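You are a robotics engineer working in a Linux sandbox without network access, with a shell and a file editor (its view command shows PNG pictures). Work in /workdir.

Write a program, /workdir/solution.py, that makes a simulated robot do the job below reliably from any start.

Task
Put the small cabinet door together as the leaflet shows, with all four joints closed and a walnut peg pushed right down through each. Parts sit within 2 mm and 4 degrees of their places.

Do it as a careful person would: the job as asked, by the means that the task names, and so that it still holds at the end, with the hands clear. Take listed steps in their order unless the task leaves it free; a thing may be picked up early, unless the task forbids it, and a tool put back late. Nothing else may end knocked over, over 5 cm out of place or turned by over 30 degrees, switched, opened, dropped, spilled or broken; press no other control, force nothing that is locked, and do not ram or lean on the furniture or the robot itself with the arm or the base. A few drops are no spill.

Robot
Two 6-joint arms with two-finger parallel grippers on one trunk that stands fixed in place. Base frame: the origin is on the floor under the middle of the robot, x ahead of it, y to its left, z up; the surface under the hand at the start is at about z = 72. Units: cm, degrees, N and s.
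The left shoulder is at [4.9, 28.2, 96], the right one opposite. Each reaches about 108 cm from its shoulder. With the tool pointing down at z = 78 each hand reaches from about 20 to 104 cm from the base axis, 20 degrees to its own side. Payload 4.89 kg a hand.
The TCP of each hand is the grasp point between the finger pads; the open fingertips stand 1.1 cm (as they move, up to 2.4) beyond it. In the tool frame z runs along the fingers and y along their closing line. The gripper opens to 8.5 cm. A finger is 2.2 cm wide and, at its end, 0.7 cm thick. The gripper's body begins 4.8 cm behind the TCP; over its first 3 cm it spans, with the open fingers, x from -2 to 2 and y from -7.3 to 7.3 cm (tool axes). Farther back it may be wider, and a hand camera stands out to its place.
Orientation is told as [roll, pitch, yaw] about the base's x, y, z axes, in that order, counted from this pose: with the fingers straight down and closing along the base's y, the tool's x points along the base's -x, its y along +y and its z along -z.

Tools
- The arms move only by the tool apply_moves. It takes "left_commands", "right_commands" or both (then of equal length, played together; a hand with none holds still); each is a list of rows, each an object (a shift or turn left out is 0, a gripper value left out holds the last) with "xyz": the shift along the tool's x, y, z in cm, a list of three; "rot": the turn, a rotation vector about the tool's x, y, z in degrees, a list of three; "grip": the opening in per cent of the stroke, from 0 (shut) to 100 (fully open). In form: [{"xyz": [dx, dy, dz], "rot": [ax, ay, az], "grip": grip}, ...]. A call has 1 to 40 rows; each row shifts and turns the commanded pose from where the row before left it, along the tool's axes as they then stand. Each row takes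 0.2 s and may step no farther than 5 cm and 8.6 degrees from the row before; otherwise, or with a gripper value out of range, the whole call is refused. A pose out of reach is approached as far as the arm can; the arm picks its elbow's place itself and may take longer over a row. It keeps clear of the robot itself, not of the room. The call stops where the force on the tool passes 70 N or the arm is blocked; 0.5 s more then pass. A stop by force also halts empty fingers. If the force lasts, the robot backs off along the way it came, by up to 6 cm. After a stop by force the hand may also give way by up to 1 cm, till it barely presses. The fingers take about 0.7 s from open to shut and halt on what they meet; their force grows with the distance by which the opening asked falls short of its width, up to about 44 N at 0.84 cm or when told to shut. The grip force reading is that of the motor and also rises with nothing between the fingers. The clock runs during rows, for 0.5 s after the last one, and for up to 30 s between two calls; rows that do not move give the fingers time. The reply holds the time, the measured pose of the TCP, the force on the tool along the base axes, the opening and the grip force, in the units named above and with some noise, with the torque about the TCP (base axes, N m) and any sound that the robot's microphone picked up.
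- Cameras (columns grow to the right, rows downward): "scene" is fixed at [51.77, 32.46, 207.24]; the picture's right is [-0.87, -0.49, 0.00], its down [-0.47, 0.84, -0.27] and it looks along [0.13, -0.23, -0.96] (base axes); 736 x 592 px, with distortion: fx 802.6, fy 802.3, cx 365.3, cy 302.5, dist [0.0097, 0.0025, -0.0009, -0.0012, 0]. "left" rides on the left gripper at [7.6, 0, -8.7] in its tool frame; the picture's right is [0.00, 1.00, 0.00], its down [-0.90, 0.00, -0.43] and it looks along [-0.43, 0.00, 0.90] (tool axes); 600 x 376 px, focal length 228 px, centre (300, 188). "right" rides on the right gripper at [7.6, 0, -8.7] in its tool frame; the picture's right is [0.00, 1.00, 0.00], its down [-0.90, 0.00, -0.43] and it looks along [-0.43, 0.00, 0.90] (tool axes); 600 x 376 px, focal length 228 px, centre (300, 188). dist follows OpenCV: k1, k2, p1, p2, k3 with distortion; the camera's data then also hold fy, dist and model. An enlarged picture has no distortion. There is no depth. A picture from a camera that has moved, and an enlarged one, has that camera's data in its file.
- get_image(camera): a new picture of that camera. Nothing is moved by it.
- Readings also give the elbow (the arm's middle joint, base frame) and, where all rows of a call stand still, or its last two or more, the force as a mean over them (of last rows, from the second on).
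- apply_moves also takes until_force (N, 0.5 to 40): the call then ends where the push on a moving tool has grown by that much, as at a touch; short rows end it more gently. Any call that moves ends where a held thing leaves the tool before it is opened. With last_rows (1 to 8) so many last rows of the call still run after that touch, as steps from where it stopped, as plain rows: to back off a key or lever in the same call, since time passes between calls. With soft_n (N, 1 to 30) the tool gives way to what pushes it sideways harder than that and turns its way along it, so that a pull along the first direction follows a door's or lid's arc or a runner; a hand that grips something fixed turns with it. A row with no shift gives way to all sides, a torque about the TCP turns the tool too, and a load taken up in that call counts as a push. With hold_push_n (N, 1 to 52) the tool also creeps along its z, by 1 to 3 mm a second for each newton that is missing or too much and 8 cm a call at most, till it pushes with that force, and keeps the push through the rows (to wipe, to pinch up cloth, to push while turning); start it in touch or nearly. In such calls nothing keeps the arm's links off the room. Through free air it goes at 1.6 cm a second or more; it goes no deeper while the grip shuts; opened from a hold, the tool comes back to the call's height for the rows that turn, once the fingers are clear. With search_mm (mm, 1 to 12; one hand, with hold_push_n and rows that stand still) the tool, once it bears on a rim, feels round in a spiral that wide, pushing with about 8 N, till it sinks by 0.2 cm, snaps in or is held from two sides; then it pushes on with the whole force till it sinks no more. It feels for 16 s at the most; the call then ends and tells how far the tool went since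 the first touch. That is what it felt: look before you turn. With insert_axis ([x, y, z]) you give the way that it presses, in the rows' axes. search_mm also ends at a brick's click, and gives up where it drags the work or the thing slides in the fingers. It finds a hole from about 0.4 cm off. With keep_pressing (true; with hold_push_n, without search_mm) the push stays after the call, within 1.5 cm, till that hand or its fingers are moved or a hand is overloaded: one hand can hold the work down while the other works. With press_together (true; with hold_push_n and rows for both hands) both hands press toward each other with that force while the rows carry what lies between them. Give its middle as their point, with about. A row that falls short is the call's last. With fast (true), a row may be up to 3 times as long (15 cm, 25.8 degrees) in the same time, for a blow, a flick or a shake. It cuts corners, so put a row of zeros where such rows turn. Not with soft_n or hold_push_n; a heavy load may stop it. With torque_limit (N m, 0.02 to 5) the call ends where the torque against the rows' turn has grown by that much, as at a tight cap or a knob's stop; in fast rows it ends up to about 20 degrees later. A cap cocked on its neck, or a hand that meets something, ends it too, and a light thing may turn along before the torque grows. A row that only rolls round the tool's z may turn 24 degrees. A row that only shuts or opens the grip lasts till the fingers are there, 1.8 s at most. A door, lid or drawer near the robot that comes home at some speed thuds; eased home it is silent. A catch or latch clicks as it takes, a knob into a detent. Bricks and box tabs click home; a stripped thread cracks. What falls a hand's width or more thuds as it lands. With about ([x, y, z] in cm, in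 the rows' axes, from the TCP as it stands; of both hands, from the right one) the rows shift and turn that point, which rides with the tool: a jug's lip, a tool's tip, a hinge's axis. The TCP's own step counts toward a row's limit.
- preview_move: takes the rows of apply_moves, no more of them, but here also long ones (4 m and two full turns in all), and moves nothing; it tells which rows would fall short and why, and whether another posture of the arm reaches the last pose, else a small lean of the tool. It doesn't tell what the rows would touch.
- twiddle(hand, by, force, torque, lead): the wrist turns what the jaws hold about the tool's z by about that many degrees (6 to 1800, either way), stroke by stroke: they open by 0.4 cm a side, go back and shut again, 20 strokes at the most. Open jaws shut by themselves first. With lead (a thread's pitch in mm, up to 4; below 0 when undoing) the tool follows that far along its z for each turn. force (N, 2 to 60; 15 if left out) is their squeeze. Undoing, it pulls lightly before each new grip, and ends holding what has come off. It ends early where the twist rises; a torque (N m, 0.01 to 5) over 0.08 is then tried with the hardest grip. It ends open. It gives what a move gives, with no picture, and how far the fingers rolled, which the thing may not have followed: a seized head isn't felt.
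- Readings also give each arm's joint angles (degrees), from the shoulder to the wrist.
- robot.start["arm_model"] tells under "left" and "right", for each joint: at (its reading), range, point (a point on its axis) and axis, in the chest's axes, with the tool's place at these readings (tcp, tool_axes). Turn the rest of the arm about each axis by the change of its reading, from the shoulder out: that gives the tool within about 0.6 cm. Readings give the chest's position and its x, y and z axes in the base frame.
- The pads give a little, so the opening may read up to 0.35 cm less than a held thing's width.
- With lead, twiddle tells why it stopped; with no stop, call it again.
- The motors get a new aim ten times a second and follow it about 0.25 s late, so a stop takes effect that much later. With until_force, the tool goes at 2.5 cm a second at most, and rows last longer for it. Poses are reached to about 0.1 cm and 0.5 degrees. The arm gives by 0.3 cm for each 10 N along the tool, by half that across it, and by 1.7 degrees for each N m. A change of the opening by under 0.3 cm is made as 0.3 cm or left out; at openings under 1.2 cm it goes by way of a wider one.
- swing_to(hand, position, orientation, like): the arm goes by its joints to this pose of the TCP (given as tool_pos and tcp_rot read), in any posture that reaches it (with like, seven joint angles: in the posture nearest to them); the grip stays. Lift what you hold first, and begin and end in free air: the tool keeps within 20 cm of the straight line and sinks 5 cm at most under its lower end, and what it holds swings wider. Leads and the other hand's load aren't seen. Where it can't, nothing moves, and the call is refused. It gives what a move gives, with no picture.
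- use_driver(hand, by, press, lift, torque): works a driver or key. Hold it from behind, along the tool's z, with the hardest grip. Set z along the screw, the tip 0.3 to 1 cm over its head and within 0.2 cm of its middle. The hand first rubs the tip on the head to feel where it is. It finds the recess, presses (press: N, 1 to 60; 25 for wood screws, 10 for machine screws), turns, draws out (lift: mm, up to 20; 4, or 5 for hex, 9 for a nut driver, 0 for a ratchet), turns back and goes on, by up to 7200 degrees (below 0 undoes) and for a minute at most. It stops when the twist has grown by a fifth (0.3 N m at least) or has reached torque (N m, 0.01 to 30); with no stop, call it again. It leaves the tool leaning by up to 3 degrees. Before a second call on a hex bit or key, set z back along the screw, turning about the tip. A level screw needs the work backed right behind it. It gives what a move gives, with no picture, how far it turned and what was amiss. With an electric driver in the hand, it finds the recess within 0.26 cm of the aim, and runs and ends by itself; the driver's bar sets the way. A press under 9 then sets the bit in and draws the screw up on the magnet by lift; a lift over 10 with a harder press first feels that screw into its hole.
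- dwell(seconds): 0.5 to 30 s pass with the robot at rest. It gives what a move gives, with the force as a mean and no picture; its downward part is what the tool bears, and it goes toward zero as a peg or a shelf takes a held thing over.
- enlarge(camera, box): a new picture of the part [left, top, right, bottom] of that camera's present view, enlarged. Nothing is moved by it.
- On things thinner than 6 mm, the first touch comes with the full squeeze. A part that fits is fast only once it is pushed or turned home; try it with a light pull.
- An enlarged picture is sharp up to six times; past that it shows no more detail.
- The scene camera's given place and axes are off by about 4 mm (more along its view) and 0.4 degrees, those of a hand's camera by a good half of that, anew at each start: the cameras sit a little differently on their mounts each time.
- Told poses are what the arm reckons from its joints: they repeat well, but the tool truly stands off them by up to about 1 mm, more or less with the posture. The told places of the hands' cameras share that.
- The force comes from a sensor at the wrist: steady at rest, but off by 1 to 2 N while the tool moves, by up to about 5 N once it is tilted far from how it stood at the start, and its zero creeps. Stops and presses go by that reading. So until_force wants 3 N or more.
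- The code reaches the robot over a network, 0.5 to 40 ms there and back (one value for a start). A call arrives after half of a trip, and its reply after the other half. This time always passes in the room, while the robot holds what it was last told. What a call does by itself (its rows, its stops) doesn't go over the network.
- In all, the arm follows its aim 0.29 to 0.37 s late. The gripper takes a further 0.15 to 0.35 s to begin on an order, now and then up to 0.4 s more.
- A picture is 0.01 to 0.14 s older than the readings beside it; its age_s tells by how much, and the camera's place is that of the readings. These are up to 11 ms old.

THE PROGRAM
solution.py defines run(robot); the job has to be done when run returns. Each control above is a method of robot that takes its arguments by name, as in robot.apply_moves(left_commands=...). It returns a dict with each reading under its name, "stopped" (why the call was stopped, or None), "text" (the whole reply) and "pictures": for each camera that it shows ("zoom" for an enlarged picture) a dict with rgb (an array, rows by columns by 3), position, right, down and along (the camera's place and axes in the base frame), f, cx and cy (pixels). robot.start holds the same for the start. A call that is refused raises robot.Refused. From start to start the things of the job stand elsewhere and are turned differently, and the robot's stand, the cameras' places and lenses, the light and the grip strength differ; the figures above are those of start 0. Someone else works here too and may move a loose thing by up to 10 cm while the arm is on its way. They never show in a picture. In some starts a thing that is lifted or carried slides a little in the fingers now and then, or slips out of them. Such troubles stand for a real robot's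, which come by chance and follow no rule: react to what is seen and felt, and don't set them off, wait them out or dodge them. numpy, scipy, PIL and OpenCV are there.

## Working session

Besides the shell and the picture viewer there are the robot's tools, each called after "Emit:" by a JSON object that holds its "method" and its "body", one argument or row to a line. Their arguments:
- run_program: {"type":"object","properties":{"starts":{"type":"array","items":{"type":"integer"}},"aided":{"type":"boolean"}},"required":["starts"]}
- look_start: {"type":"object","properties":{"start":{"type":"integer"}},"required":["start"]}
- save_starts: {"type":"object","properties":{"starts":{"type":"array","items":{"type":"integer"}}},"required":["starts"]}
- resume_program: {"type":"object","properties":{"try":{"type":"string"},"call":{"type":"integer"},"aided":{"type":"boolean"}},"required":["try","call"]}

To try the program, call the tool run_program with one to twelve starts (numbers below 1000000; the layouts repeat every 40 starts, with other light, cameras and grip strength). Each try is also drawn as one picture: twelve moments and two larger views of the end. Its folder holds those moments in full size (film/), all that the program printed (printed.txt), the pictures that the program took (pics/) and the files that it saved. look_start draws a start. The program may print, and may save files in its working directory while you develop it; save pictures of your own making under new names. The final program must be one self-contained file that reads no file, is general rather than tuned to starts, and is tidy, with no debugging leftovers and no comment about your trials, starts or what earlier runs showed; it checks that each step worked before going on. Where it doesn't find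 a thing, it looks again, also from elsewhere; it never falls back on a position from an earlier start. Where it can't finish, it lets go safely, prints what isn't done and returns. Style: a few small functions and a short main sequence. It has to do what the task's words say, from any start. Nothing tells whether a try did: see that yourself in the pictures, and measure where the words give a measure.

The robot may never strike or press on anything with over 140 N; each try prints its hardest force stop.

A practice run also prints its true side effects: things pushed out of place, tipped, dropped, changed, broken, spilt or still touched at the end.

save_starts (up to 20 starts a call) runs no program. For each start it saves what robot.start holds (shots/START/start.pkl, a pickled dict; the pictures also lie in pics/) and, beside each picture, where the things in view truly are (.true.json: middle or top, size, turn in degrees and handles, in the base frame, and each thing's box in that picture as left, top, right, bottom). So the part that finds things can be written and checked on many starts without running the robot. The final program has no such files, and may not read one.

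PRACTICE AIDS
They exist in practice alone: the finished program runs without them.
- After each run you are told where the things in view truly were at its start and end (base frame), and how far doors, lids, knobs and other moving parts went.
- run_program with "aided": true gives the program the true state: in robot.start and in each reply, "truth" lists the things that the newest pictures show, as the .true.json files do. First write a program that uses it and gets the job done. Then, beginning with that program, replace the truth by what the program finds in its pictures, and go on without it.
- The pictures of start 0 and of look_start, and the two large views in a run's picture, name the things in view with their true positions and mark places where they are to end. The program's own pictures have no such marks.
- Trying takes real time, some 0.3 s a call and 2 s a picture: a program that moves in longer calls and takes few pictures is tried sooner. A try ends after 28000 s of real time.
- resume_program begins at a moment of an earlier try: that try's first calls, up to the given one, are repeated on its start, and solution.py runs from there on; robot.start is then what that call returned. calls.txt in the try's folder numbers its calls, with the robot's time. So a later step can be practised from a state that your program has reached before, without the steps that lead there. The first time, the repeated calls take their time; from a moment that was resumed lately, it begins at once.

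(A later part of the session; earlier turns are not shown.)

View /workdir/tmp/m0.png

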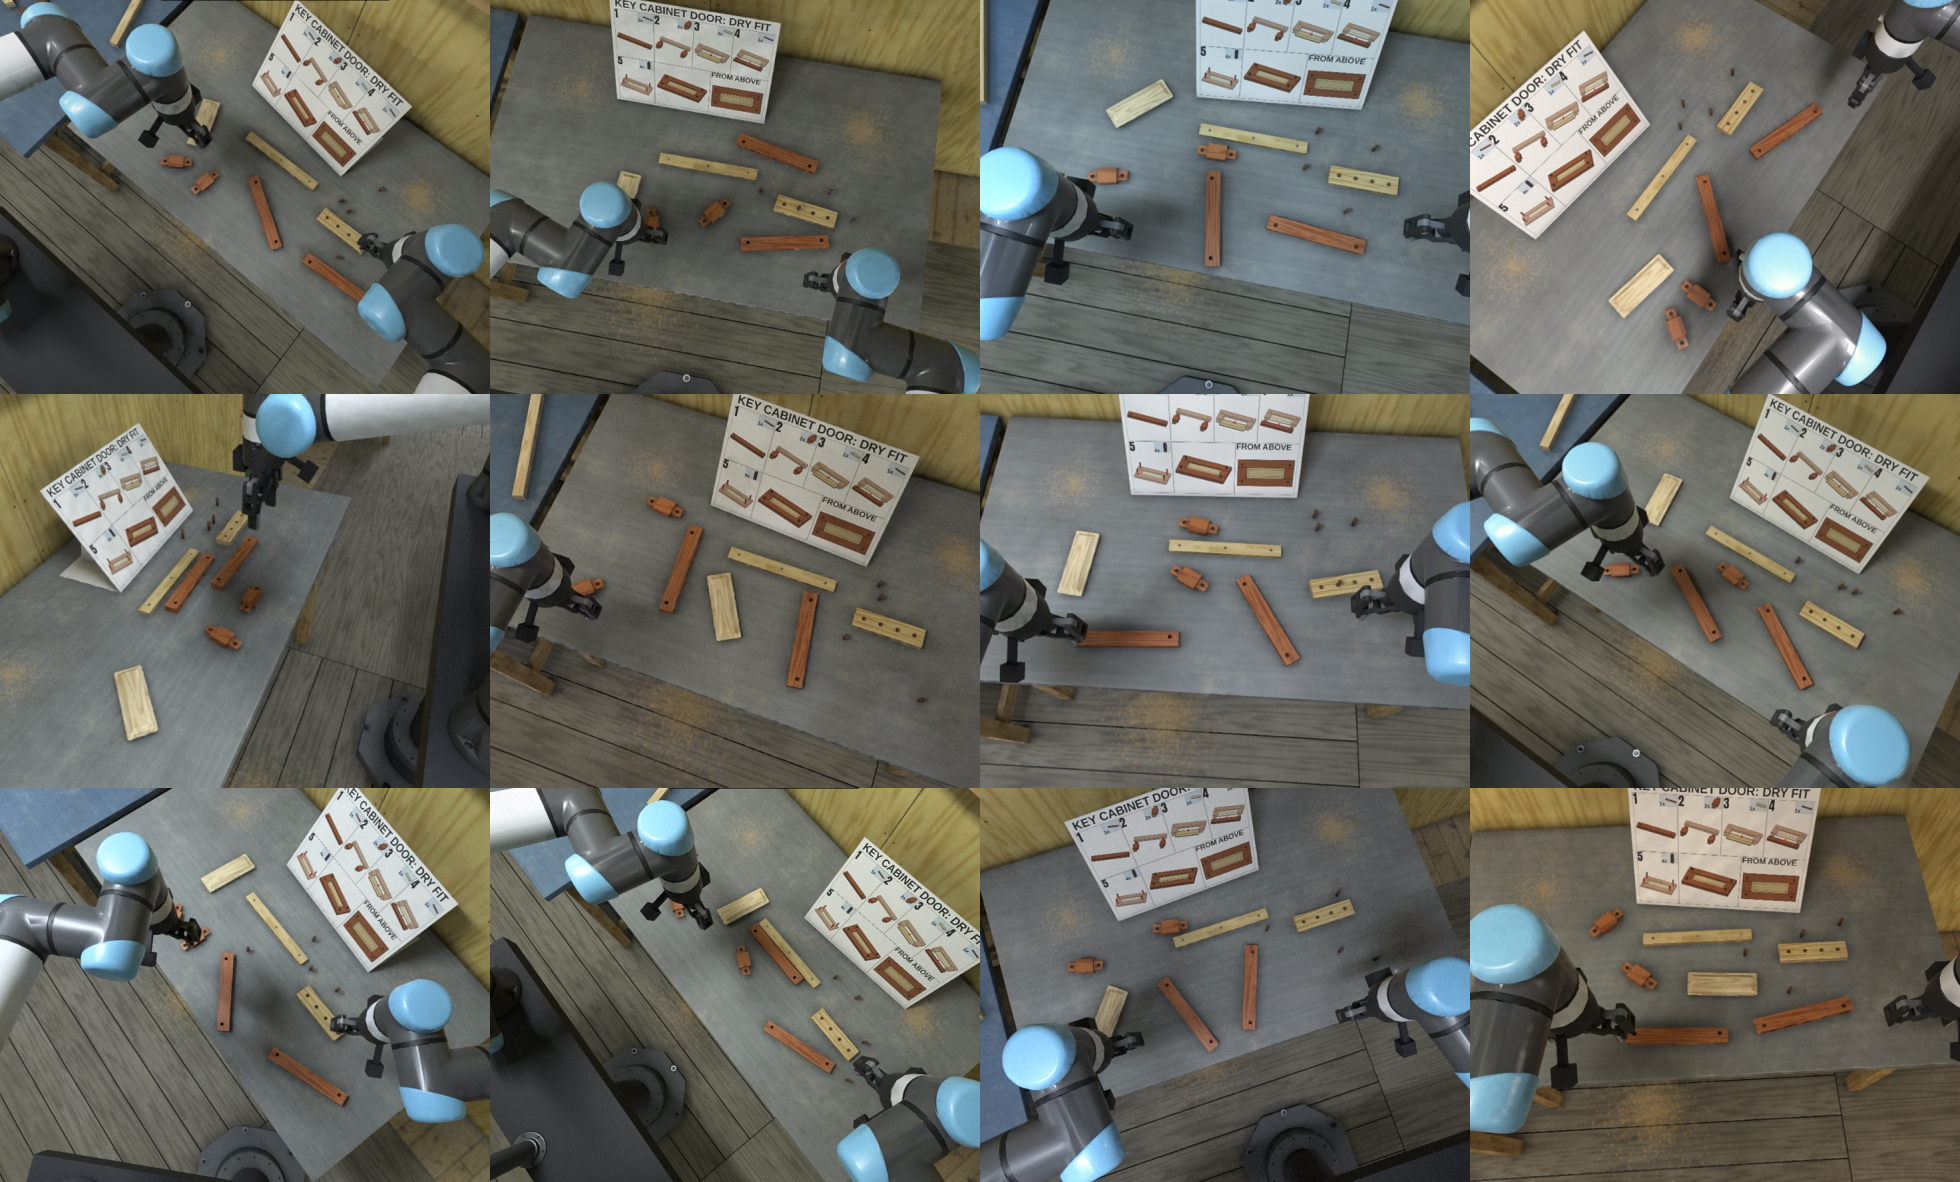

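View /workdir/tmp/m1.png

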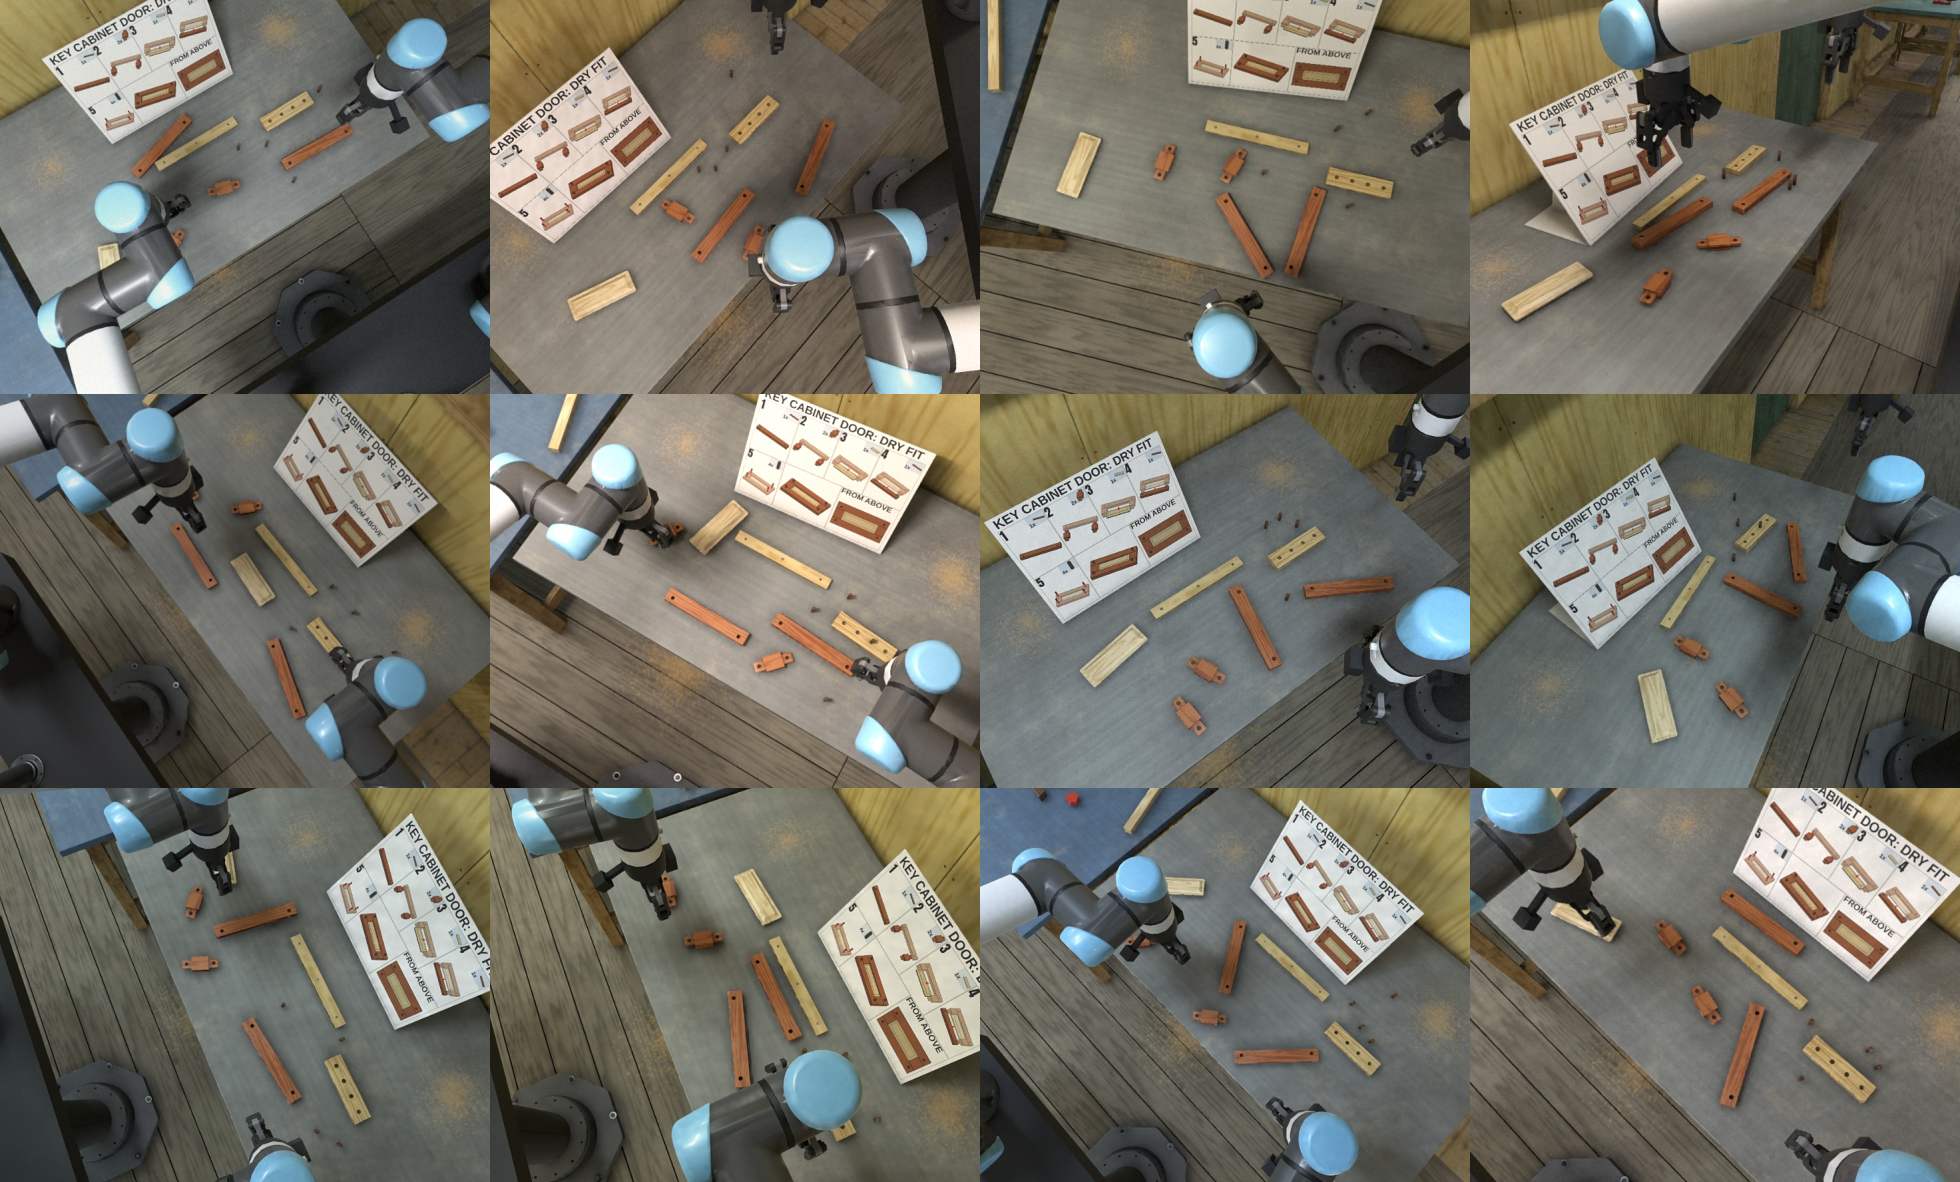

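```bash
cd /workdir; cat > tmp/base.py <<'E'
import numpy as np, cv2, pickle
from scipy.spatial.transform import Rotation as Rot
R0=np.diag([-1.,1.,-1.])
def rpy2R(r): return Rot.from_euler('xyz',r,degrees=True).as_matrix()@R0
def down(yaw,pitch=0): return Rot.from_euler('z',yaw,degrees=True).as_matrix()@Rot.from_euler('y',pitch,degrees=True).as_matrix()@R0
class Arm:
    def __init__(s,robot,side):
        s.robot=robot;s.side=side;s.r=robot.start
        s.p=np.array(s.r[side+'_tool_pos'],float);s.R=rpy2R(s.r[side+'_tcp_rot'])
    def sync(s):
        s.p=np.array(s.r[s.side+'_tool_pos'],float);s.R=rpy2R(s.r[s.side+'_tcp_rot'])
    def rows(s,p,R,step=4.5,rstep=8):
        p=np.array(p,float); rv=Rot.from_matrix(s.R.T@R).as_rotvec()
        n=max(1,int(np.ceil(max(np.linalg.norm(p-s.p)/step,np.degrees(np.linalg.norm(rv))/rstep))))
        out=[];Rc=s.R
        for i in range(n):
            out.append({'xyz':(Rc.T@(p-s.p)/n).tolist(),'rot':np.degrees(rv/n).tolist()})
            Rc=Rc@Rot.from_rotvec(rv/n).as_matrix()
        s.p=p;s.R=R
        return out
    def go(s,p,R=None,grip=None,step=4.5,**kw):
        rows=s.rows(p,s.R if R is None else R,step)
        if grip is not None: rows[0]['grip']=grip
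        s.r=s.robot.apply_moves(**{s.side+'_commands':rows},**kw)
        if s.r['stopped']: print('STOP',s.r['stopped']); s.sync()
        return s.r
E
cat tmp/base.py > solution.py; cat >> solution.py <<'E'
def run(robot):
    print(robot.start['truth'])
    r=robot.enlarge(camera='scene',box=[120,0,420,210]); print(r['text']); print({k:v for k,v in r['pictures']['zoom'].items() if k!='rgb'}, r['pictures']['zoom']['rgb'].shape)
    R=Arm(robot,'right');L=Arm(robot,'left')
    r=R.go([75,0,100],down(-45,-25)); print(r['text']); print(r.keys(), r['pictures'].keys())
    robot.get_image(camera='right')
    r=robot.enlarge(camera='right',box=[150,0,450,188]); print(r['text']);print({k:v for k,v in r['pictures']['zoom'].items() if k!='rgb'}, r['pictures']['zoom']['rgb'].shape)
    robot.enlarge(camera='right',box=[150,100,450,288])
    for p,yaw,pitch in [([72,4.6,82],121,0),([72,4.6,82],31,0),([47,-1.2,84],-62,-20),([47,-1.2,84],118,-20),([84,4.4,84],-49,-20),([84,4.4,84],-49,25)]:
        R.go([R.p[0],R.p[1],92])
        r=R.go([p[0],p[1],92],down(yaw*0.5))
        r=R.go(p,down(yaw,pitch)); print(r['text'])
        robot.get_image(camera='right')
        robot.enlarge(camera='right',box=[150,60,450,248])
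E
```

```text
(no output)
```

Emit:
{"method": "run_program", "body": {
  "starts": [0],
  "aided": true
}}

```text
start 0: the program ran to its end; ended at 40 s after 35 calls; force stops 0; side effects: none; picture: runs/004_start0/film.png
truly, at the start (base frame, cm): door stile middle [84.4, 4.4, 72.9], turned -139.0 degrees; door rail middle [101.9, 8.5, 72.9], turned -65.0 degrees; door rail middle [71.9, 4.6, 72.9], turned 121.0 degrees; raised panel middle [88.6, 26.5, 72.9], turned -46.0 degrees; door stile middle [47.0, -1.2, 72.9], turned 28.0 degrees; walnut peg middle [69.9, -7.6, 73.6], turned -68.0 degrees; walnut peg middle [68.1, -2.0, 73.6], turned -141.0 degrees; walnut peg middle [58.8, -7.8, 73.6], turned 1.0 degrees; walnut peg middle [62.3, -3.7, 73.6], turned -121.0 degrees; peg block middle [62.2, -17.0, 72.9], turned -135.0 degrees; cabinet door leaflet middle [98.5, -21.1, 85.3], turned -135.0 degrees
truly, at the end (base frame, cm): door stile middle [84.4, 4.4, 72.9], turned -139.0 degrees; door rail middle [101.9, 8.5, 72.9], turned -65.0 degrees; door rail middle [71.9, 4.6, 72.9], turned 121.0 degrees; raised panel middle [88.6, 26.5, 72.9], turned -46.0 degrees; door stile middle [47.0, -1.2, 72.9], turned 28.0 degrees; walnut peg middle [69.9, -7.6, 73.6], turned -68.0 degrees; walnut peg middle [68.1, -2.0, 73.6], turned -141.0 degrees; walnut peg middle [58.8, -7.8, 73.6], turned 1.0 degrees; walnut peg middle [62.3, -3.7, 73.6], turned -121.0 degrees; cabinet door leaflet middle [98.5, -21.1, 85.3], turned -135.0 degrees; peg block middle [62.2, -17.0, 72.9], turned -135.0 degrees
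70.0, -270.0]
chest position: [-0.01, -0.01, 96.0]
chest axes: [[1.0, 0.0001, 0.0], [-0.0001, 1.0, 0.0], [0.0, 0.0, 1.0]]
time: 29.0
left_tool_pos: [50.15, 25.04, 103.4]
left_tcp_rot: [0.0, 0.0, 0.0]
left_ft_force: [-0.6, -0.4, -0.1]
left_wrist_torque: [0.04, -0.07, 0.02]
left_opening: 8.52
left_gripper_force: 0.1
left_joint angles: [4.6, -3.1, 0.0, 109.2, 106.1, 90.0, 4.6]
left_elbow: [3.6, 41.49, 138.4]
right_tool_pos: [46.93, -1.14, 84.04]
right_tcp_rot: [0.3, -20.2, 117.9]
right_ft_force: [1.2, 1.5, 1.6]
right_wrist_torque: [-0.28, 0.13, 0.11]
right_opening: 8.52
right_gripper_force: 0.1
right_joint angles: [22.9, 23.4, 0.0, 111.9, 133.2, 69.9, -95.4]
right_elbow: [21.29, -34.79, 134.99]
right joints allow a turn about the tool's z of: [270.0, -80.0]
chest position: [-0.01, -0.0, 96.0]
chest axes: [[1.0, 0.0, 0.0], [0.0, 1.0, -0.0001], [0.0, 0.0001, 1.0]]
time: 36.1
left_tool_pos: [50.14, 25.04, 103.39]
left_tcp_rot: [0.0, 0.0, 0.0]
left_ft_force: [-0.2, -0.7, 0.0]
left_wrist_torque: [0.09, -0.01, 0.02]
left_opening: 8.52
left_gripper_force: 0.1
left_joint angles: [4.6, -3.1, 0.0, 109.2, 106.1, 90.0, 4.6]
left_elbow: [3.6, 41.49, 138.4]
right_tool_pos: [83.59, 4.28, 83.97]
right_tcp_rot: [0.3, -19.8, -47.9]
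right_ft_force: [1.0, -1.2, 0.1]
right_wrist_torque: [0.16, 0.11, 0.0]
right_opening: 8.52
right_gripper_force: 0.1
right_joint angles: [27.3, 67.7, 0.0, 31.7, 104.9, 109.0, 74.3]
right_elbow: [40.6, -23.31, 112.2]
right joints allow a turn about the tool's z of: [100.0, -250.0]
chest position: [-0.01, -0.01, 96.0]
chest axes: [[1.0, 0.0, 0.0], [0.0, 1.0, 0.0], [0.0, 0.0, 1.0]]
time: 39.5
left_tool_pos: [50.15, 25.03, 103.39]
left_tcp_rot: [0.0, 0.0, 0.0]
left_ft_force: [-0.1, 0.1, -0.4]
left_wrist_torque: [-0.03, 0.0, 0.02]
left_opening: 8.52
left_gripper_force: 0.1
left_joint angles: [4.6, -3.1, 0.0, 109.2, 106.1, 90.0, 4.6]
left_elbow: [3.6, 41.49, 138.4]
right_tool_pos: [83.47, 4.19, 91.13]
right_tcp_rot: [0.9, 2.0, -25.6]
right_ft_force: [0.9, 0.6, 0.7]
right_wrist_torque: [-0.1, 0.12, 0.02]
right_opening: 8.52
right_gripper_force: 0.0
right_joint angles: [21.7, 75.2, 0.0, 2.1, 76.6, 87.9, 47.3]
right_elbow: [43.9, -26.2, 106.8]
right hand out of reach, approached as far as the arm can: row 1 (row 1: joint 3 at its end (1 is at the shoulder); short by 0.8 cm and 4.0 degrees)
right joints allow a turn about the tool's z of: [120.0, -220.0]
chest position: [-0.0, -0.01, 96.0]
chest axes: [[1.0, 0.0, -0.0001], [0.0, 1.0, 0.0], [0.0001, 0.0, 1.0]]
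```

```bash
cd /workdir; ls runs/004_start0 runs/004_start0/pics; cat runs/004_start0/calls.txt | cut -c1-150 | head -40; grep -v '^left_\|^chest' runs/004_start0/printed.txt | cut -c1-400 | head -50
```

```text
runs/004_start0:
calls.txt
film
film.png
pics
printed.txt
solution.py

runs/004_start0/pics:
000_left.json
000_left.png
000_right.json
000_right.png
000_scene.json
000_scene.png
001_zoom.json
001_zoom.png
003_right.json
003_right.png
004_zoom.json
004_zoom.png
005_zoom.json
005_zoom.png
010_right.json
010_right.png
011_zoom.json
011_zoom.png
016_right.json
016_right.png
017_zoom.json
017_zoom.png
022_right.json
022_right.png
023_zoom.json
023_zoom.png
028_right.json
028_right.png
029_zoom.json
029_zoom.png
034_right.json
034_right.png
035_zoom.json
035_zoom.png
039_right.json
039_right.png
040_zoom.json
040_zoom.png
1 0.1 s enlarge
2 3.0 s apply_moves
3 3.0 s get_image
4 3.0 s enlarge
5 3.0 s enlarge
6 5.0 s apply_moves
7 8.4 s apply_moves
8 10.7 s apply_moves
9 10.7 s get_image
10 10.7 s enlarge
11 11.9 s apply_moves
12 15.4 s apply_moves
13 16.6 s apply_moves
14 16.6 s get_image
15 16.6 s enlarge
16 17.9 s apply_moves
17 20.1 s apply_moves
18 21.9 s apply_moves
19 21.9 s get_image
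20 21.9 s enlarge
21 22.9 s apply_moves
22 26.8 s apply_moves
23 29.0 s apply_moves
24 29.0 s get_image
25 29.0 s enlarge
26 30.2 s apply_moves
27 34.6 s apply_moves
28 36.1 s apply_moves
29 36.1 s get_image
30 36.1 s enlarge
31 37.1 s apply_moves
32 38.7 s apply_moves
33 39.5 s apply_moves
34 39.5 s get_image
35 39.5 s enlarge
[{'name': 'door stile', 'centre': [84.4, 4.4, 72.9], 'size': [23.0, 3.4, 1.8], 'yaw': -139.0, 'tilt': 0, 'foot_top_z': [72.0, 73.8]}, {'name': 'door rail', 'centre': [101.9, 8.5, 72.9], 'size': [3.8, 9.6, 1.8], 'yaw': -65.0, 'tilt': 0, 'foot_top_z': [72.0, 73.8]}, {'name': 'door rail', 'centre': [71.9, 4.6, 72.9], 'size': [3.8, 9.6, 1.8], 'yaw': 121.0, 'tilt': 0, 'foot_top_z': [72.0, 73.8]}, {'nam
2.46 times; it has an f, cx and cy of its own
{'position': array([ 51.77,  32.46, 207.24]), 'right': array([-0.8711, -0.491 ,  0.    ]), 'down': array([-0.4732,  0.8396, -0.2669]), 'along': array([ 0.131 , -0.2325, -0.9637]), 'f': 1972.8, 'cx': 601.3, 'cy': 746.6, 'age_s': 0.021} (589, 736, 3)
time: 3.0
right_tool_pos: [75.01, -0.13, 99.97]
right_tcp_rot: [0.0, -25.0, -44.8]
right_ft_force: [0.2, -2.0, -0.6]
right_wrist_torque: [0.22, -0.01, 0.05]
right_opening: 8.52
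right_gripper_force: 0.0
right_joint angles: [28.7, 43.3, 0.0, 55.9, 106.8, 113.9, 71.9]
right_elbow: [31.18, -27.4, 126.9]
right joints allow a turn about the tool's z of: [100.0, -240.0]
dict_keys(['stopped', 'text', 'time', 'left_tool_pos', 'left_tcp_rot', 'left_ft_force', 'left_wrist_torque', 'left_opening', 'left_gripper_force', 'left_joint angles', 'left_elbow', 'right_tool_pos', 'right_tcp_rot', 'right_ft_force', 'right_wrist_torque', 'right_opening', 'right_gripper_force', 'right_joint angles', 'right_elbow', "right joints allow a turn about the tool's z of", 'chest position
2.00 times; it has an f, cx and cy of its own
{'position': array([ 67.46,   7.31, 104.59]), 'right': array([ 7.048e-01,  7.094e-01, -2.000e-04]), 'down': array([ 0.4519, -0.4487,  0.7711]), 'along': array([ 0.547 , -0.5434, -0.6368]), 'f': 456.5, 'cx': 300.0, 'cy': 376.0, 'age_s': 0.025} (376, 600, 3)
time: 10.7
right_tool_pos: [71.99, 4.61, 82.02]
right_tcp_rot: [0.3, -0.1, 120.8]
right_ft_force: [0.5, -0.1, 0.8]
right_wrist_torque: [0.01, 0.05, 0.01]
right_opening: 8.52
right_gripper_force: 0.1
right_joint angles: [25.7, 52.7, 0.0, 60.6, 113.0, 89.9, -95.2]
right_elbow: [36.19, -26.69, 121.8]
right joints allow a turn about the tool's z of: [270.0, -80.0]
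time: 16.6
right_tool_pos: [71.99, 4.64, 82.01]
right_tcp_rot: [0.0, 0.1, 30.8]
right_ft_force: [0.0, 0.0, 0.6]
right_wrist_torque: [0.0, 0.01, 0.0]
right_opening: 8.52
right_gripper_force: 0.1
right_joint angles: [25.7, 52.6, 0.0, 60.8, 113.4, 90.0, -5.1]
right_elbow: [36.1, -26.71, 121.8]
right joints allow a turn about the tool's z of: [180.0, -170.0]
time: 21.9
right_tool_pos: [46.99, -1.09, 84.0]
right_tcp_rot: [0.1, -20.0, -62.3]
right_ft_force: [-0.1, -1.4, 0.7]
right_wrist_torque: [0.21, 0.02, 0.02]
right_opening: 8.52
right_gripper_force: 0.0
right_joint angles: [39.7, 28.1, 0.0, 103.5, 127.4, 109.6, 102.7]
right_elbow: [21.0, -28.71, 133.51]
right joints allow a turn about the tool's z of: [70.0, -270.0]
time: 29.0
right_tool_pos: [46.93, -1.14, 84.04]
right_tcp_rot: [0.3, -20.2, 117.9]
right_ft_force: [1.2, 1.5, 1.6]
```

```bash
cd /workdir/runs/004_start0/pics; python3 -c "
import cv2,numpy as np
a=[cv2.imread(f'{n}.png') for n in ['003_right','005_zoom','011_zoom','017_zoom','023_zoom','029_zoom','035_zoom','034_right']]
cv2.imwrite('/workdir/tmp/a.png',np.vstack([np.hstack(a[i*2:i*2+2]) for i in range(4)]))
"
```

```text
(no output)
```

View /workdir/runs/004_start0/pics/001_zoom.png

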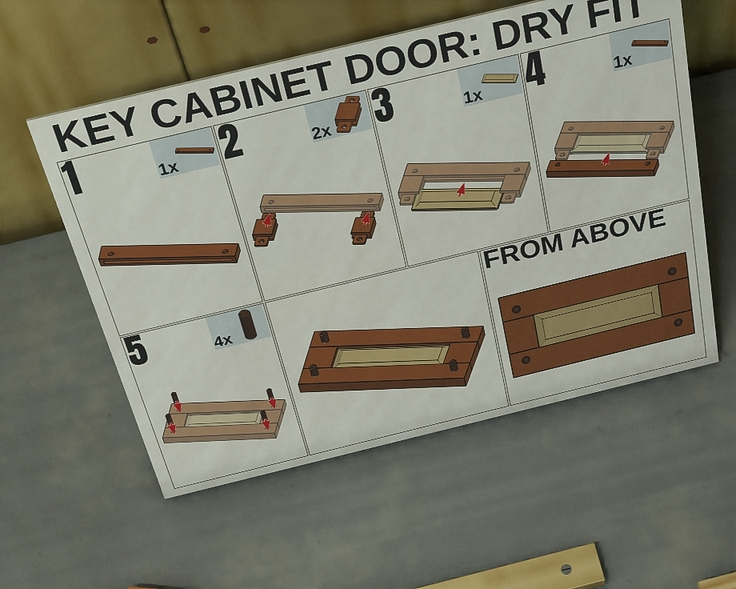

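View /workdir/tmp/a.png

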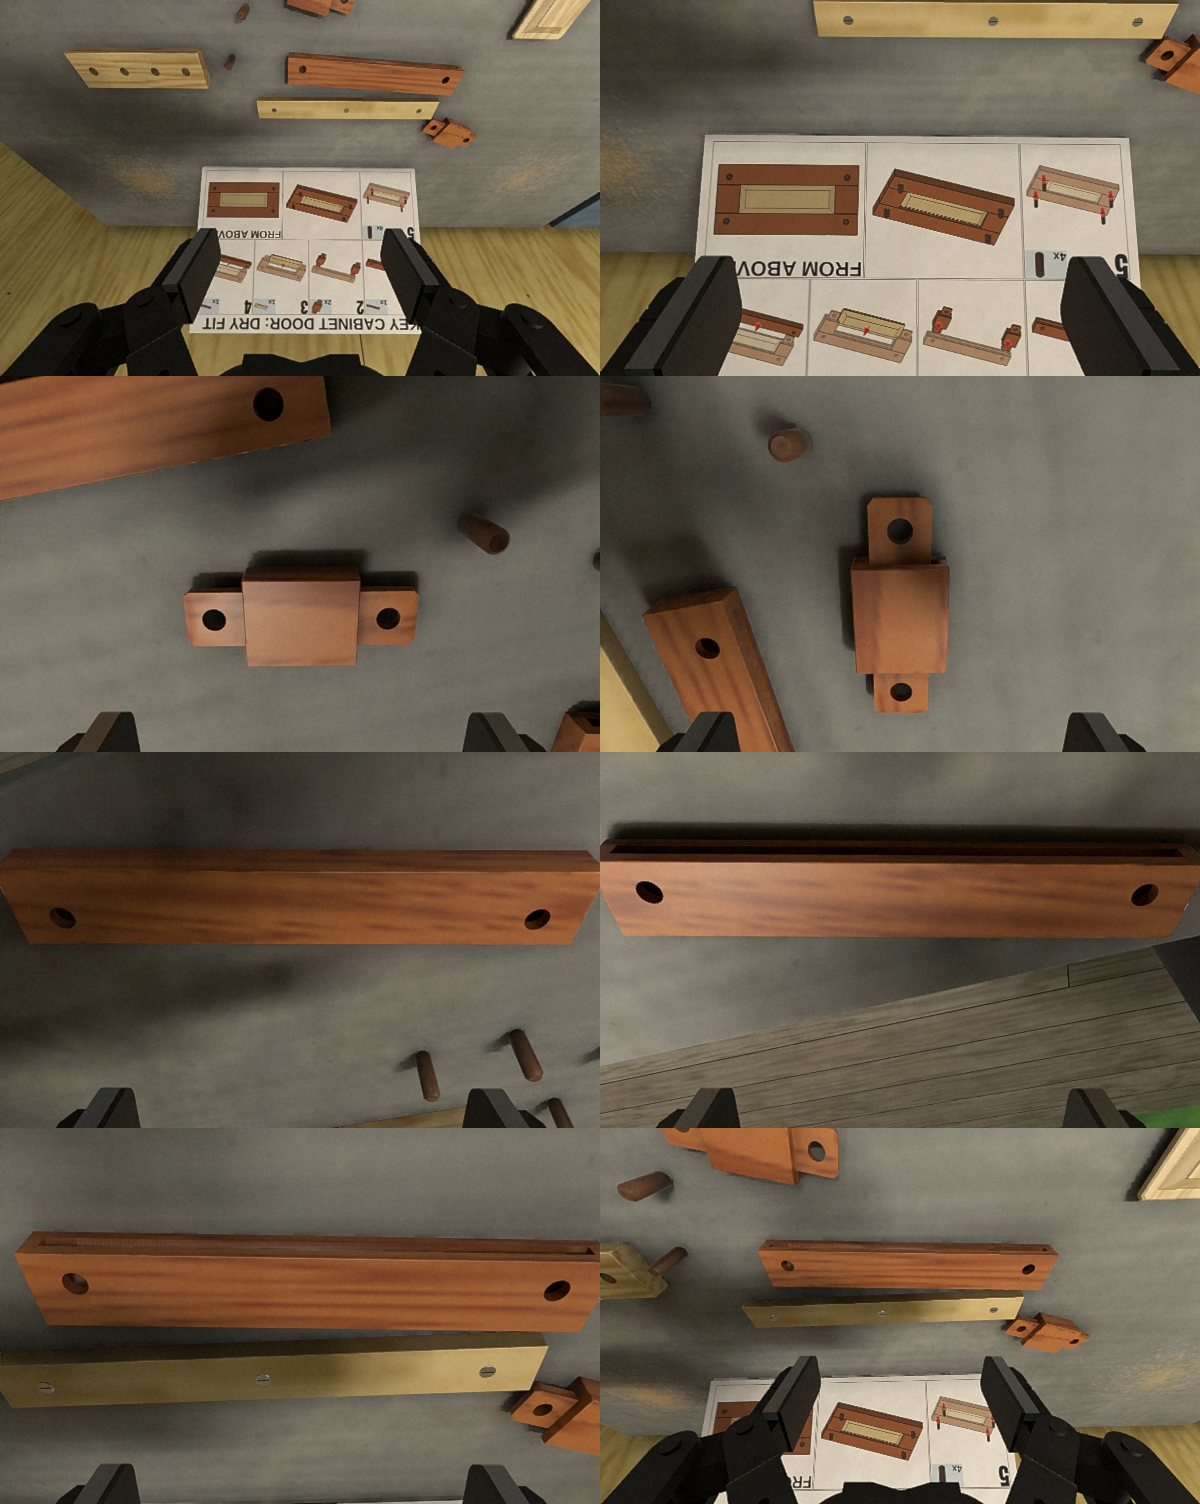

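```bash
cd /workdir; cat >> tmp/base.py <<'E'
CAMP=np.array([7.6,0,-8.7]); CAMR=np.array([[0,1,0],[-.9026,0,-.4305],[-.4305,0,.9026]])
def proj(c,P):
    d=np.atleast_2d(P)-c['position']; z=d@c['along']
    return np.c_[c['f']*(d@c['right'])/z+c['cx'],c['f']*(d@c['down'])/z+c['cy']]
def look(A,target,yaw,pitch,dist,row=120):
    R=down(yaw,pitch); ray=CAMR[2]+CAMR[1]*(row-188)/228.; ray/=np.linalg.norm(ray)
    p=np.array(target)-R@(ray*dist+CAMP)
    A.go([A.p[0],A.p[1],max(A.p[2],88)])
    A.go([p[0],p[1],max(p[2],88)],R)
    r=A.go(p,R); print('look',target,p.round(1),r[A.side+'_tool_pos'],r[A.side+'_tcp_rot'],'reach' in r['text'])
def zoom(A,P,k):
    p=np.array(A.r[A.side+'_tool_pos']);R=rpy2R(A.r[A.side+'_tcp_rot'])
    c=dict(position=p+R@CAMP,right=R@CAMR[0],down=R@CAMR[1],along=R@CAMR[2],f=228.3,cx=300,cy=188)
    u,v=proj(c,np.array(P,float))[0]; w,h=300/k,188/k
    u=np.clip(u,w,600-w);v=np.clip(v,h,376-h)
    return A.robot.enlarge(camera=A.side,box=[int(round(x)) for x in (u-w,v-h,u+w,v+h)])
def loc(o,x,y,z):
    a=np.radians(o['yaw']);c=o['centre']
    return [c[0]+x*np.cos(a)-y*np.sin(a),c[1]+x*np.sin(a)+y*np.cos(a),c[2]+z]
E
cat tmp/base.py > solution.py; cat >> solution.py <<'E'
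def run(robot):
    T=robot.start['truth']
    R=Arm(robot,'right');L=Arm(robot,'left')
    S=T[0];rail=T[2];P=T[3];peg=T[6];S2=T[4]
    L.go([45,45,104])
    # stile groove, low angle
    for x in (-9.5,9.5):
        look(R,loc(S2,x,-1.7,0),S2['yaw']+90,-50,17,row=200); zoom(R,loc(S2,x,-1.7,0),6)
    look(R,loc(S2,9.5,0,0.9),S2['yaw']+90,0,14,row=132); zoom(R,loc(S2,9.5,0,0.9),4)
    R.go([R.p[0],R.p[1],92]); R.go([60,-10,95],down(30))
    look(R,loc(rail,0,0,0),31,-50,17,row=200); zoom(R,loc(rail,0,-2,0),6)
    look(R,loc(rail,0,0,0),31,10,14,row=170); zoom(R,loc(rail,0,0,0),2.5)
    look(R,loc(peg,0,0,0),31,-50,17,row=200); zoom(R,loc(peg,0,0,0),6)
    R.go([R.p[0],R.p[1],92]); R.go([50,-35,100],down(0))
    look(L,loc(rail,0,0,0),-59,-50,17,row=200); zoom(L,loc(rail,0,0,0),3.5)
    look(L,loc(P,0,0,0),44,0,16,row=132); zoom(L,loc(P,0,0,0),2)
    look(L,loc(P,0,0,0),-46,-50,22,row=200); zoom(L,loc(P,-8,0,0),4)
    look(L,loc(P,6,0,0),44,-50,17,row=200); zoom(L,loc(P,6,-2.9,0),4)
E
```

```text
(no output)
```

Emit:
{"method": "run_program", "body": {
  "starts": [0],
  "aided": true
}}

```text
start 0: the program ran to its end; ended at 60 s after 45 calls; force stops 0; side effects: none; picture: runs/005_start0/film.png
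truly, at the start (base frame, cm): door stile middle [84.4, 4.4, 72.9], turned -139.0 degrees; door rail middle [101.9, 8.5, 72.9], turned -65.0 degrees; door rail middle [71.9, 4.6, 72.9], turned 121.0 degrees; raised panel middle [88.6, 26.5, 72.9], turned -46.0 degrees; door stile middle [47.0, -1.2, 72.9], turned 28.0 degrees; walnut peg middle [69.9, -7.6, 73.6], turned -68.0 degrees; walnut peg middle [68.1, -2.0, 73.6], turned -141.0 degrees; walnut peg middle [58.8, -7.8, 73.6], turned 1.0 degrees; walnut peg middle [62.3, -3.7, 73.6], turned -121.0 degrees; peg block middle [62.2, -17.0, 72.9], turned -135.0 degrees; cabinet door leaflet middle [98.5, -21.1, 85.3], turned -135.0 degrees
truly, at the end (base frame, cm): door stile middle [84.4, 4.4, 72.9], turned -139.0 degrees; door rail middle [101.9, 8.5, 72.9], turned -65.0 degrees; door rail middle [66.7, 3.7, 72.9], turned 121.0 degrees; raised panel middle [88.6, 26.5, 72.9], turned -46.0 degrees; door stile middle [47.0, -1.2, 72.9], turned 28.0 degrees; walnut peg middle [69.9, -7.6, 73.6], turned -68.0 degrees; walnut peg middle [68.1, -2.0, 73.6], turned -141.0 degrees; walnut peg middle [58.8, -7.8, 73.6], turned 1.0 degrees; walnut peg middle [62.3, -3.7, 73.6], turned -121.0 degrees; peg block middle [62.2, -17.0, 72.9], turned -135.0 degrees; cabinet door leaflet middle [98.5, -21.1, 85.3], turned -135.0 degrees
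look [np.float64(39.41009952457621), np.float64(-7.160990754326139), 72.9] [ 41.8 -11.7  76.5] [41.8, -11.66, 76.54] [0.0, -50.1, 118.3] False
look [np.float64(56.18610378889582), np.float64(1.7589689386057867), 72.9] [58.6 -2.8 76.5] [58.55, -2.73, 76.55] [0.0, -50.1, 118.3] False
look [np.float64(55.388002132159805), np.float64(3.2599798464659626), 73.80000000000001] [53.2  7.5 78.8] [53.12, 7.47, 78.85] [-0.1, -0.1, 118.0] False
look [np.float64(71.9), np.float64(4.6), 72.9] [67.5  2.  76.5] [67.47, 2.01, 76.54] [-0.2, -50.1, 31.0] False
look [np.float64(71.9), np.float64(4.6), 72.9] [74.7  6.3 76.8] [74.71, 6.3, 76.76] [0.2, 10.2, 30.8] False
look [np.float64(68.1), np.float64(-2.0), 73.6] [63.7 -4.6 77.2] [63.72, -4.59, 77.17] [-0.1, -49.9, 31.3] False
look [np.float64(71.9), np.float64(4.6), 72.9] [69.3  9.  76.5] [69.36, 8.97, 76.5] [0.0, -50.1, -59.0] False
look [np.float64(88.6), np.float64(26.5), 72.9] [91.7 29.5 79.9] [91.76, 29.48, 79.84] [0.1, 0.1, 44.0] False
look [np.float64(88.6), np.float64(26.5), 72.9] [81.6 33.7 77.5] [81.63, 33.64, 77.49] [0.2, -50.1, -46.1] False
look [np.float64(92.76795022275398), np.float64(22.183961197968095), 72.9] [89.1 18.6 76.5] [89.11, 18.56, 76.56] [0.1, -50.0, 44.2] False
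```

```bash
cd /workdir; cat > tmp/mont.py <<'E'
import cv2,numpy as np,sys,glob,os
def mont(files,out,cols=2,w=None):
    a=[cv2.imread(f) for f in files]
    W=w or max(i.shape[1] for i in a)
    a=[cv2.resize(i,(W,int(i.shape[0]*W/i.shape[1])),interpolation=cv2.INTER_AREA) if i.shape[1]!=W else i for i in a]
    H=max(i.shape[0] for i in a)
    b=[]
    for i,f in zip(a,files):
        c=np.zeros((H,W,3),np.uint8);c[:i.shape[0]]=i
        cv2.putText(c,os.path.basename(f)[:-4],(3,14),0,.5,(0,255,255),1);b.append(c)
    while len(b)%cols:b.append(np.zeros_like(b[0]))
    cv2.imwrite(out,np.vstack([np.hstack(b[i:i+cols]) for i in range(0,len(b),cols)]))
if __name__=='__main__':
    mont(sys.argv[3:],'/workdir/tmp/a.png',int(sys.argv[1]),int(sys.argv[2]) or None)
E
d=$(ls -d runs/*|tail -1); python3 tmp/mont.py 2 0 $d/pics/*zoom.png
```

```text
(no output)
```

View /workdir/tmp/a.png

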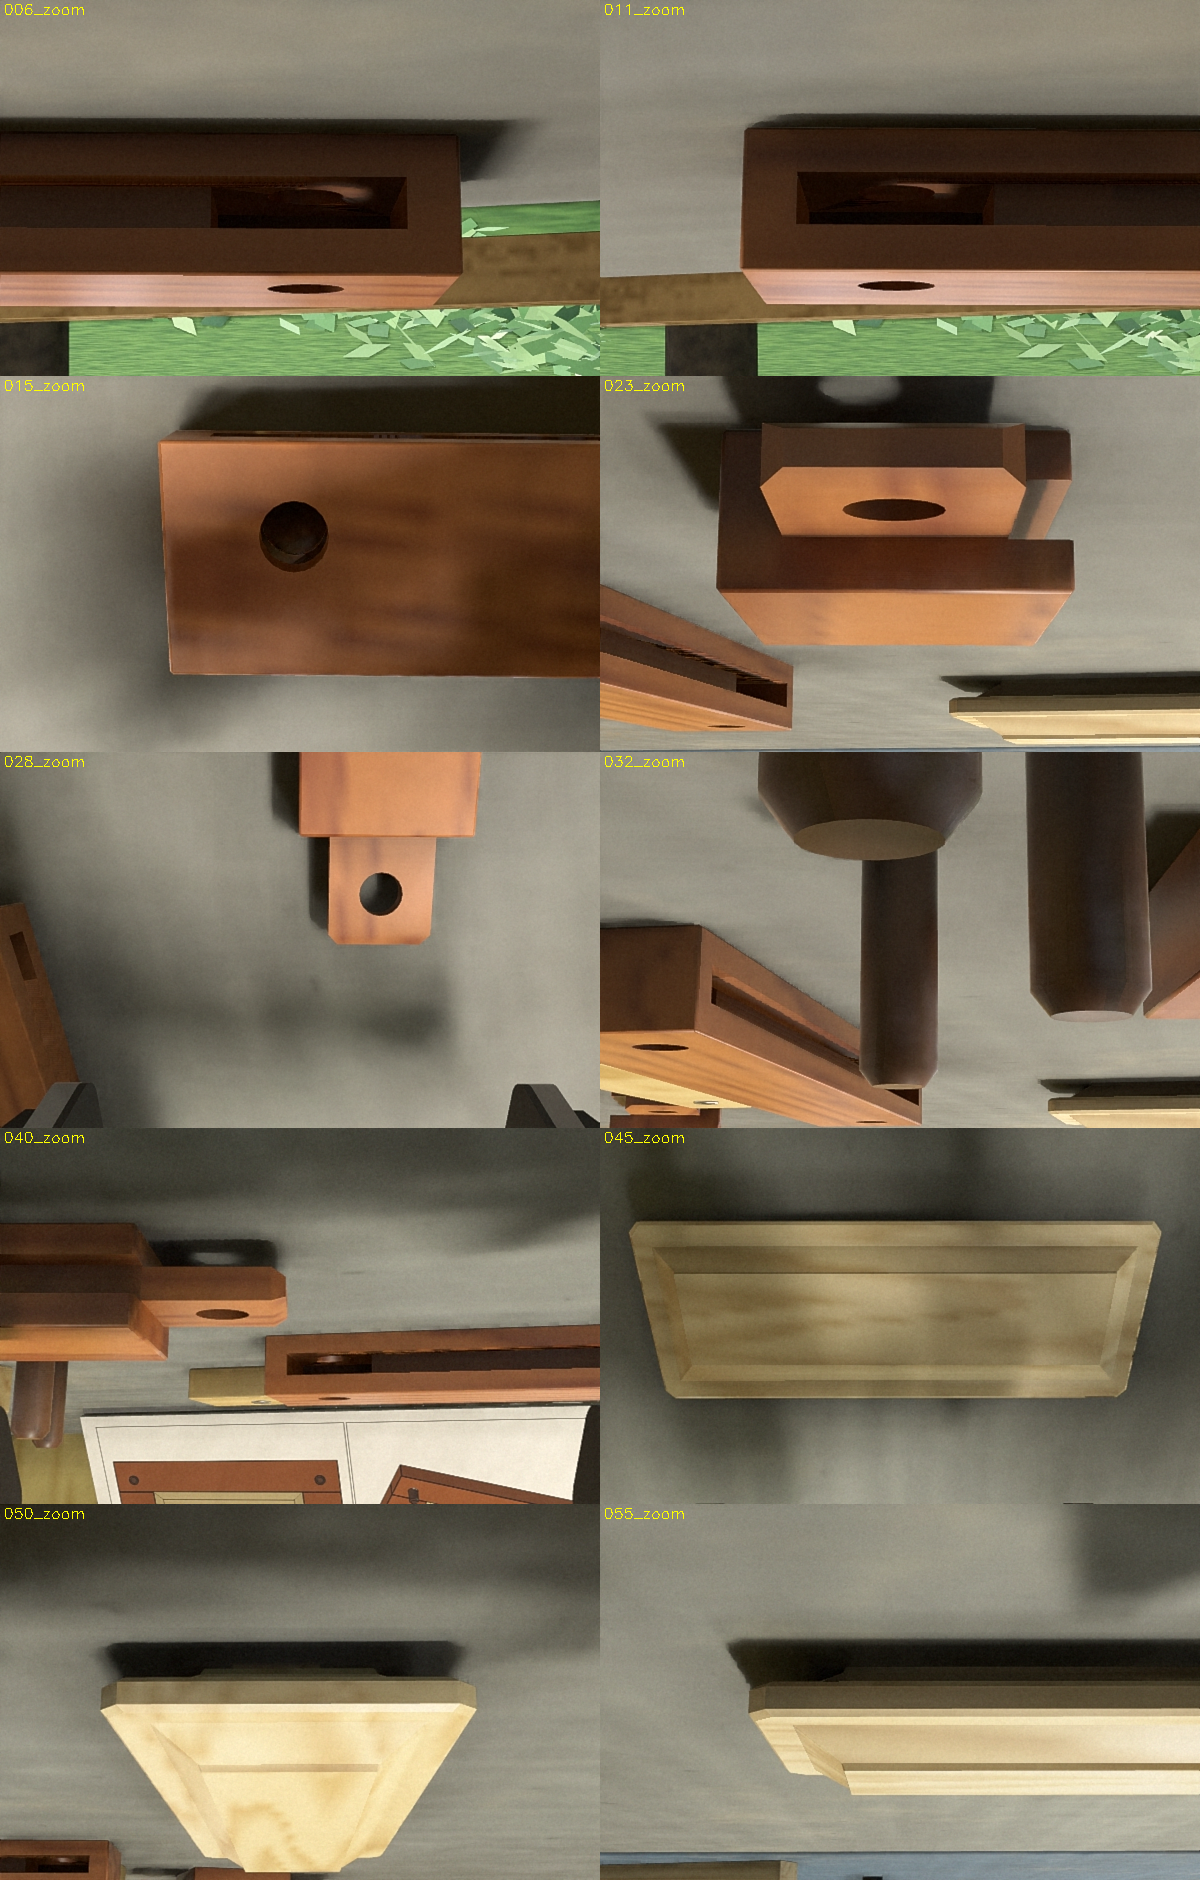

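```bash
cd /workdir; cat > tmp/meas.py <<'E'
import cv2,json,numpy as np,sys
def load(f):
    c=json.load(open(f+'.json'))
    for k in('position','right','down','along'):c[k]=np.array(c[k])
    c['rgb']=cv2.imread(f+'.png')[:,:,::-1].copy();return c
def ray(c,u,v): return c['along']+c['right']*(u-c['cx'])/c['f']+c['down']*(v-c['cy'])/c['f']
def ortho(c,origin,ex,ey,w,h,ppc=100,gam=.6):
    X,Y=np.meshgrid(np.arange(int(w*ppc))/ppc-w/2,np.arange(int(h*ppc))/ppc-h/2)
    P=np.array(origin)+X[...,None]*np.array(ex)+Y[...,None]*np.array(ey)-c['position']
    z=P@c['along'];u=c['f']*(P@c['right'])/z+c['cx']-.5;v=c['f']*(P@c['down'])/z+c['cy']-.5
    im=cv2.remap(c['rgb'],u.astype('f4'),v.astype('f4'),cv2.INTER_CUBIC)
    im=(255*(im/255.)**gam).astype('u1')[:,:,::-1].copy()
    return im
E
python3 - <<'E'
import sys; sys.path.insert(0,'/workdir/tmp')
from meas import *
d='/workdir/runs/005_start0/pics/'
def ax(y): a=np.radians(y); return np.array([np.cos(a),np.sin(a),0]),np.array([-np.sin(a),np.cos(a),0])
ez=np.array([0,0,1.])
ex,ey=ax(28);c0=np.array([47,-1.2,72.9])
a=ortho(load(d+'011_zoom'),c0+9.5*ex-1.7*ey,ex,-ez,7,3)
b=ortho(load(d+'015_zoom'),c0+9.5*ex+.9*ez,ex,-ey,7,4.5)
ex,ey=ax(121);c0=np.array([71.9,4.6,72.9])
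c=ortho(load(d+'023_zoom'),c0+2.4*ey,ex,-ez,7,3)
e=ortho(load(d+'023_zoom'),c0+4.8*ey,ex,-ez,7,3)
c0=np.array([66.7,3.7,72.9])
f=ortho(load(d+'028_zoom'),c0-3*ey+.3*ez,ex,ey,7,4.5)
g=ortho(load(d+'040_zoom'),c0+1.2*ex-2.5*ey,ey,-ez,7,3)
cv2.imwrite('/workdir/tmp/a.png',np.hstack([np.vstack([a,b,c]),np.vstack([e,f,g])]))
E
```

```text
(no output)
```

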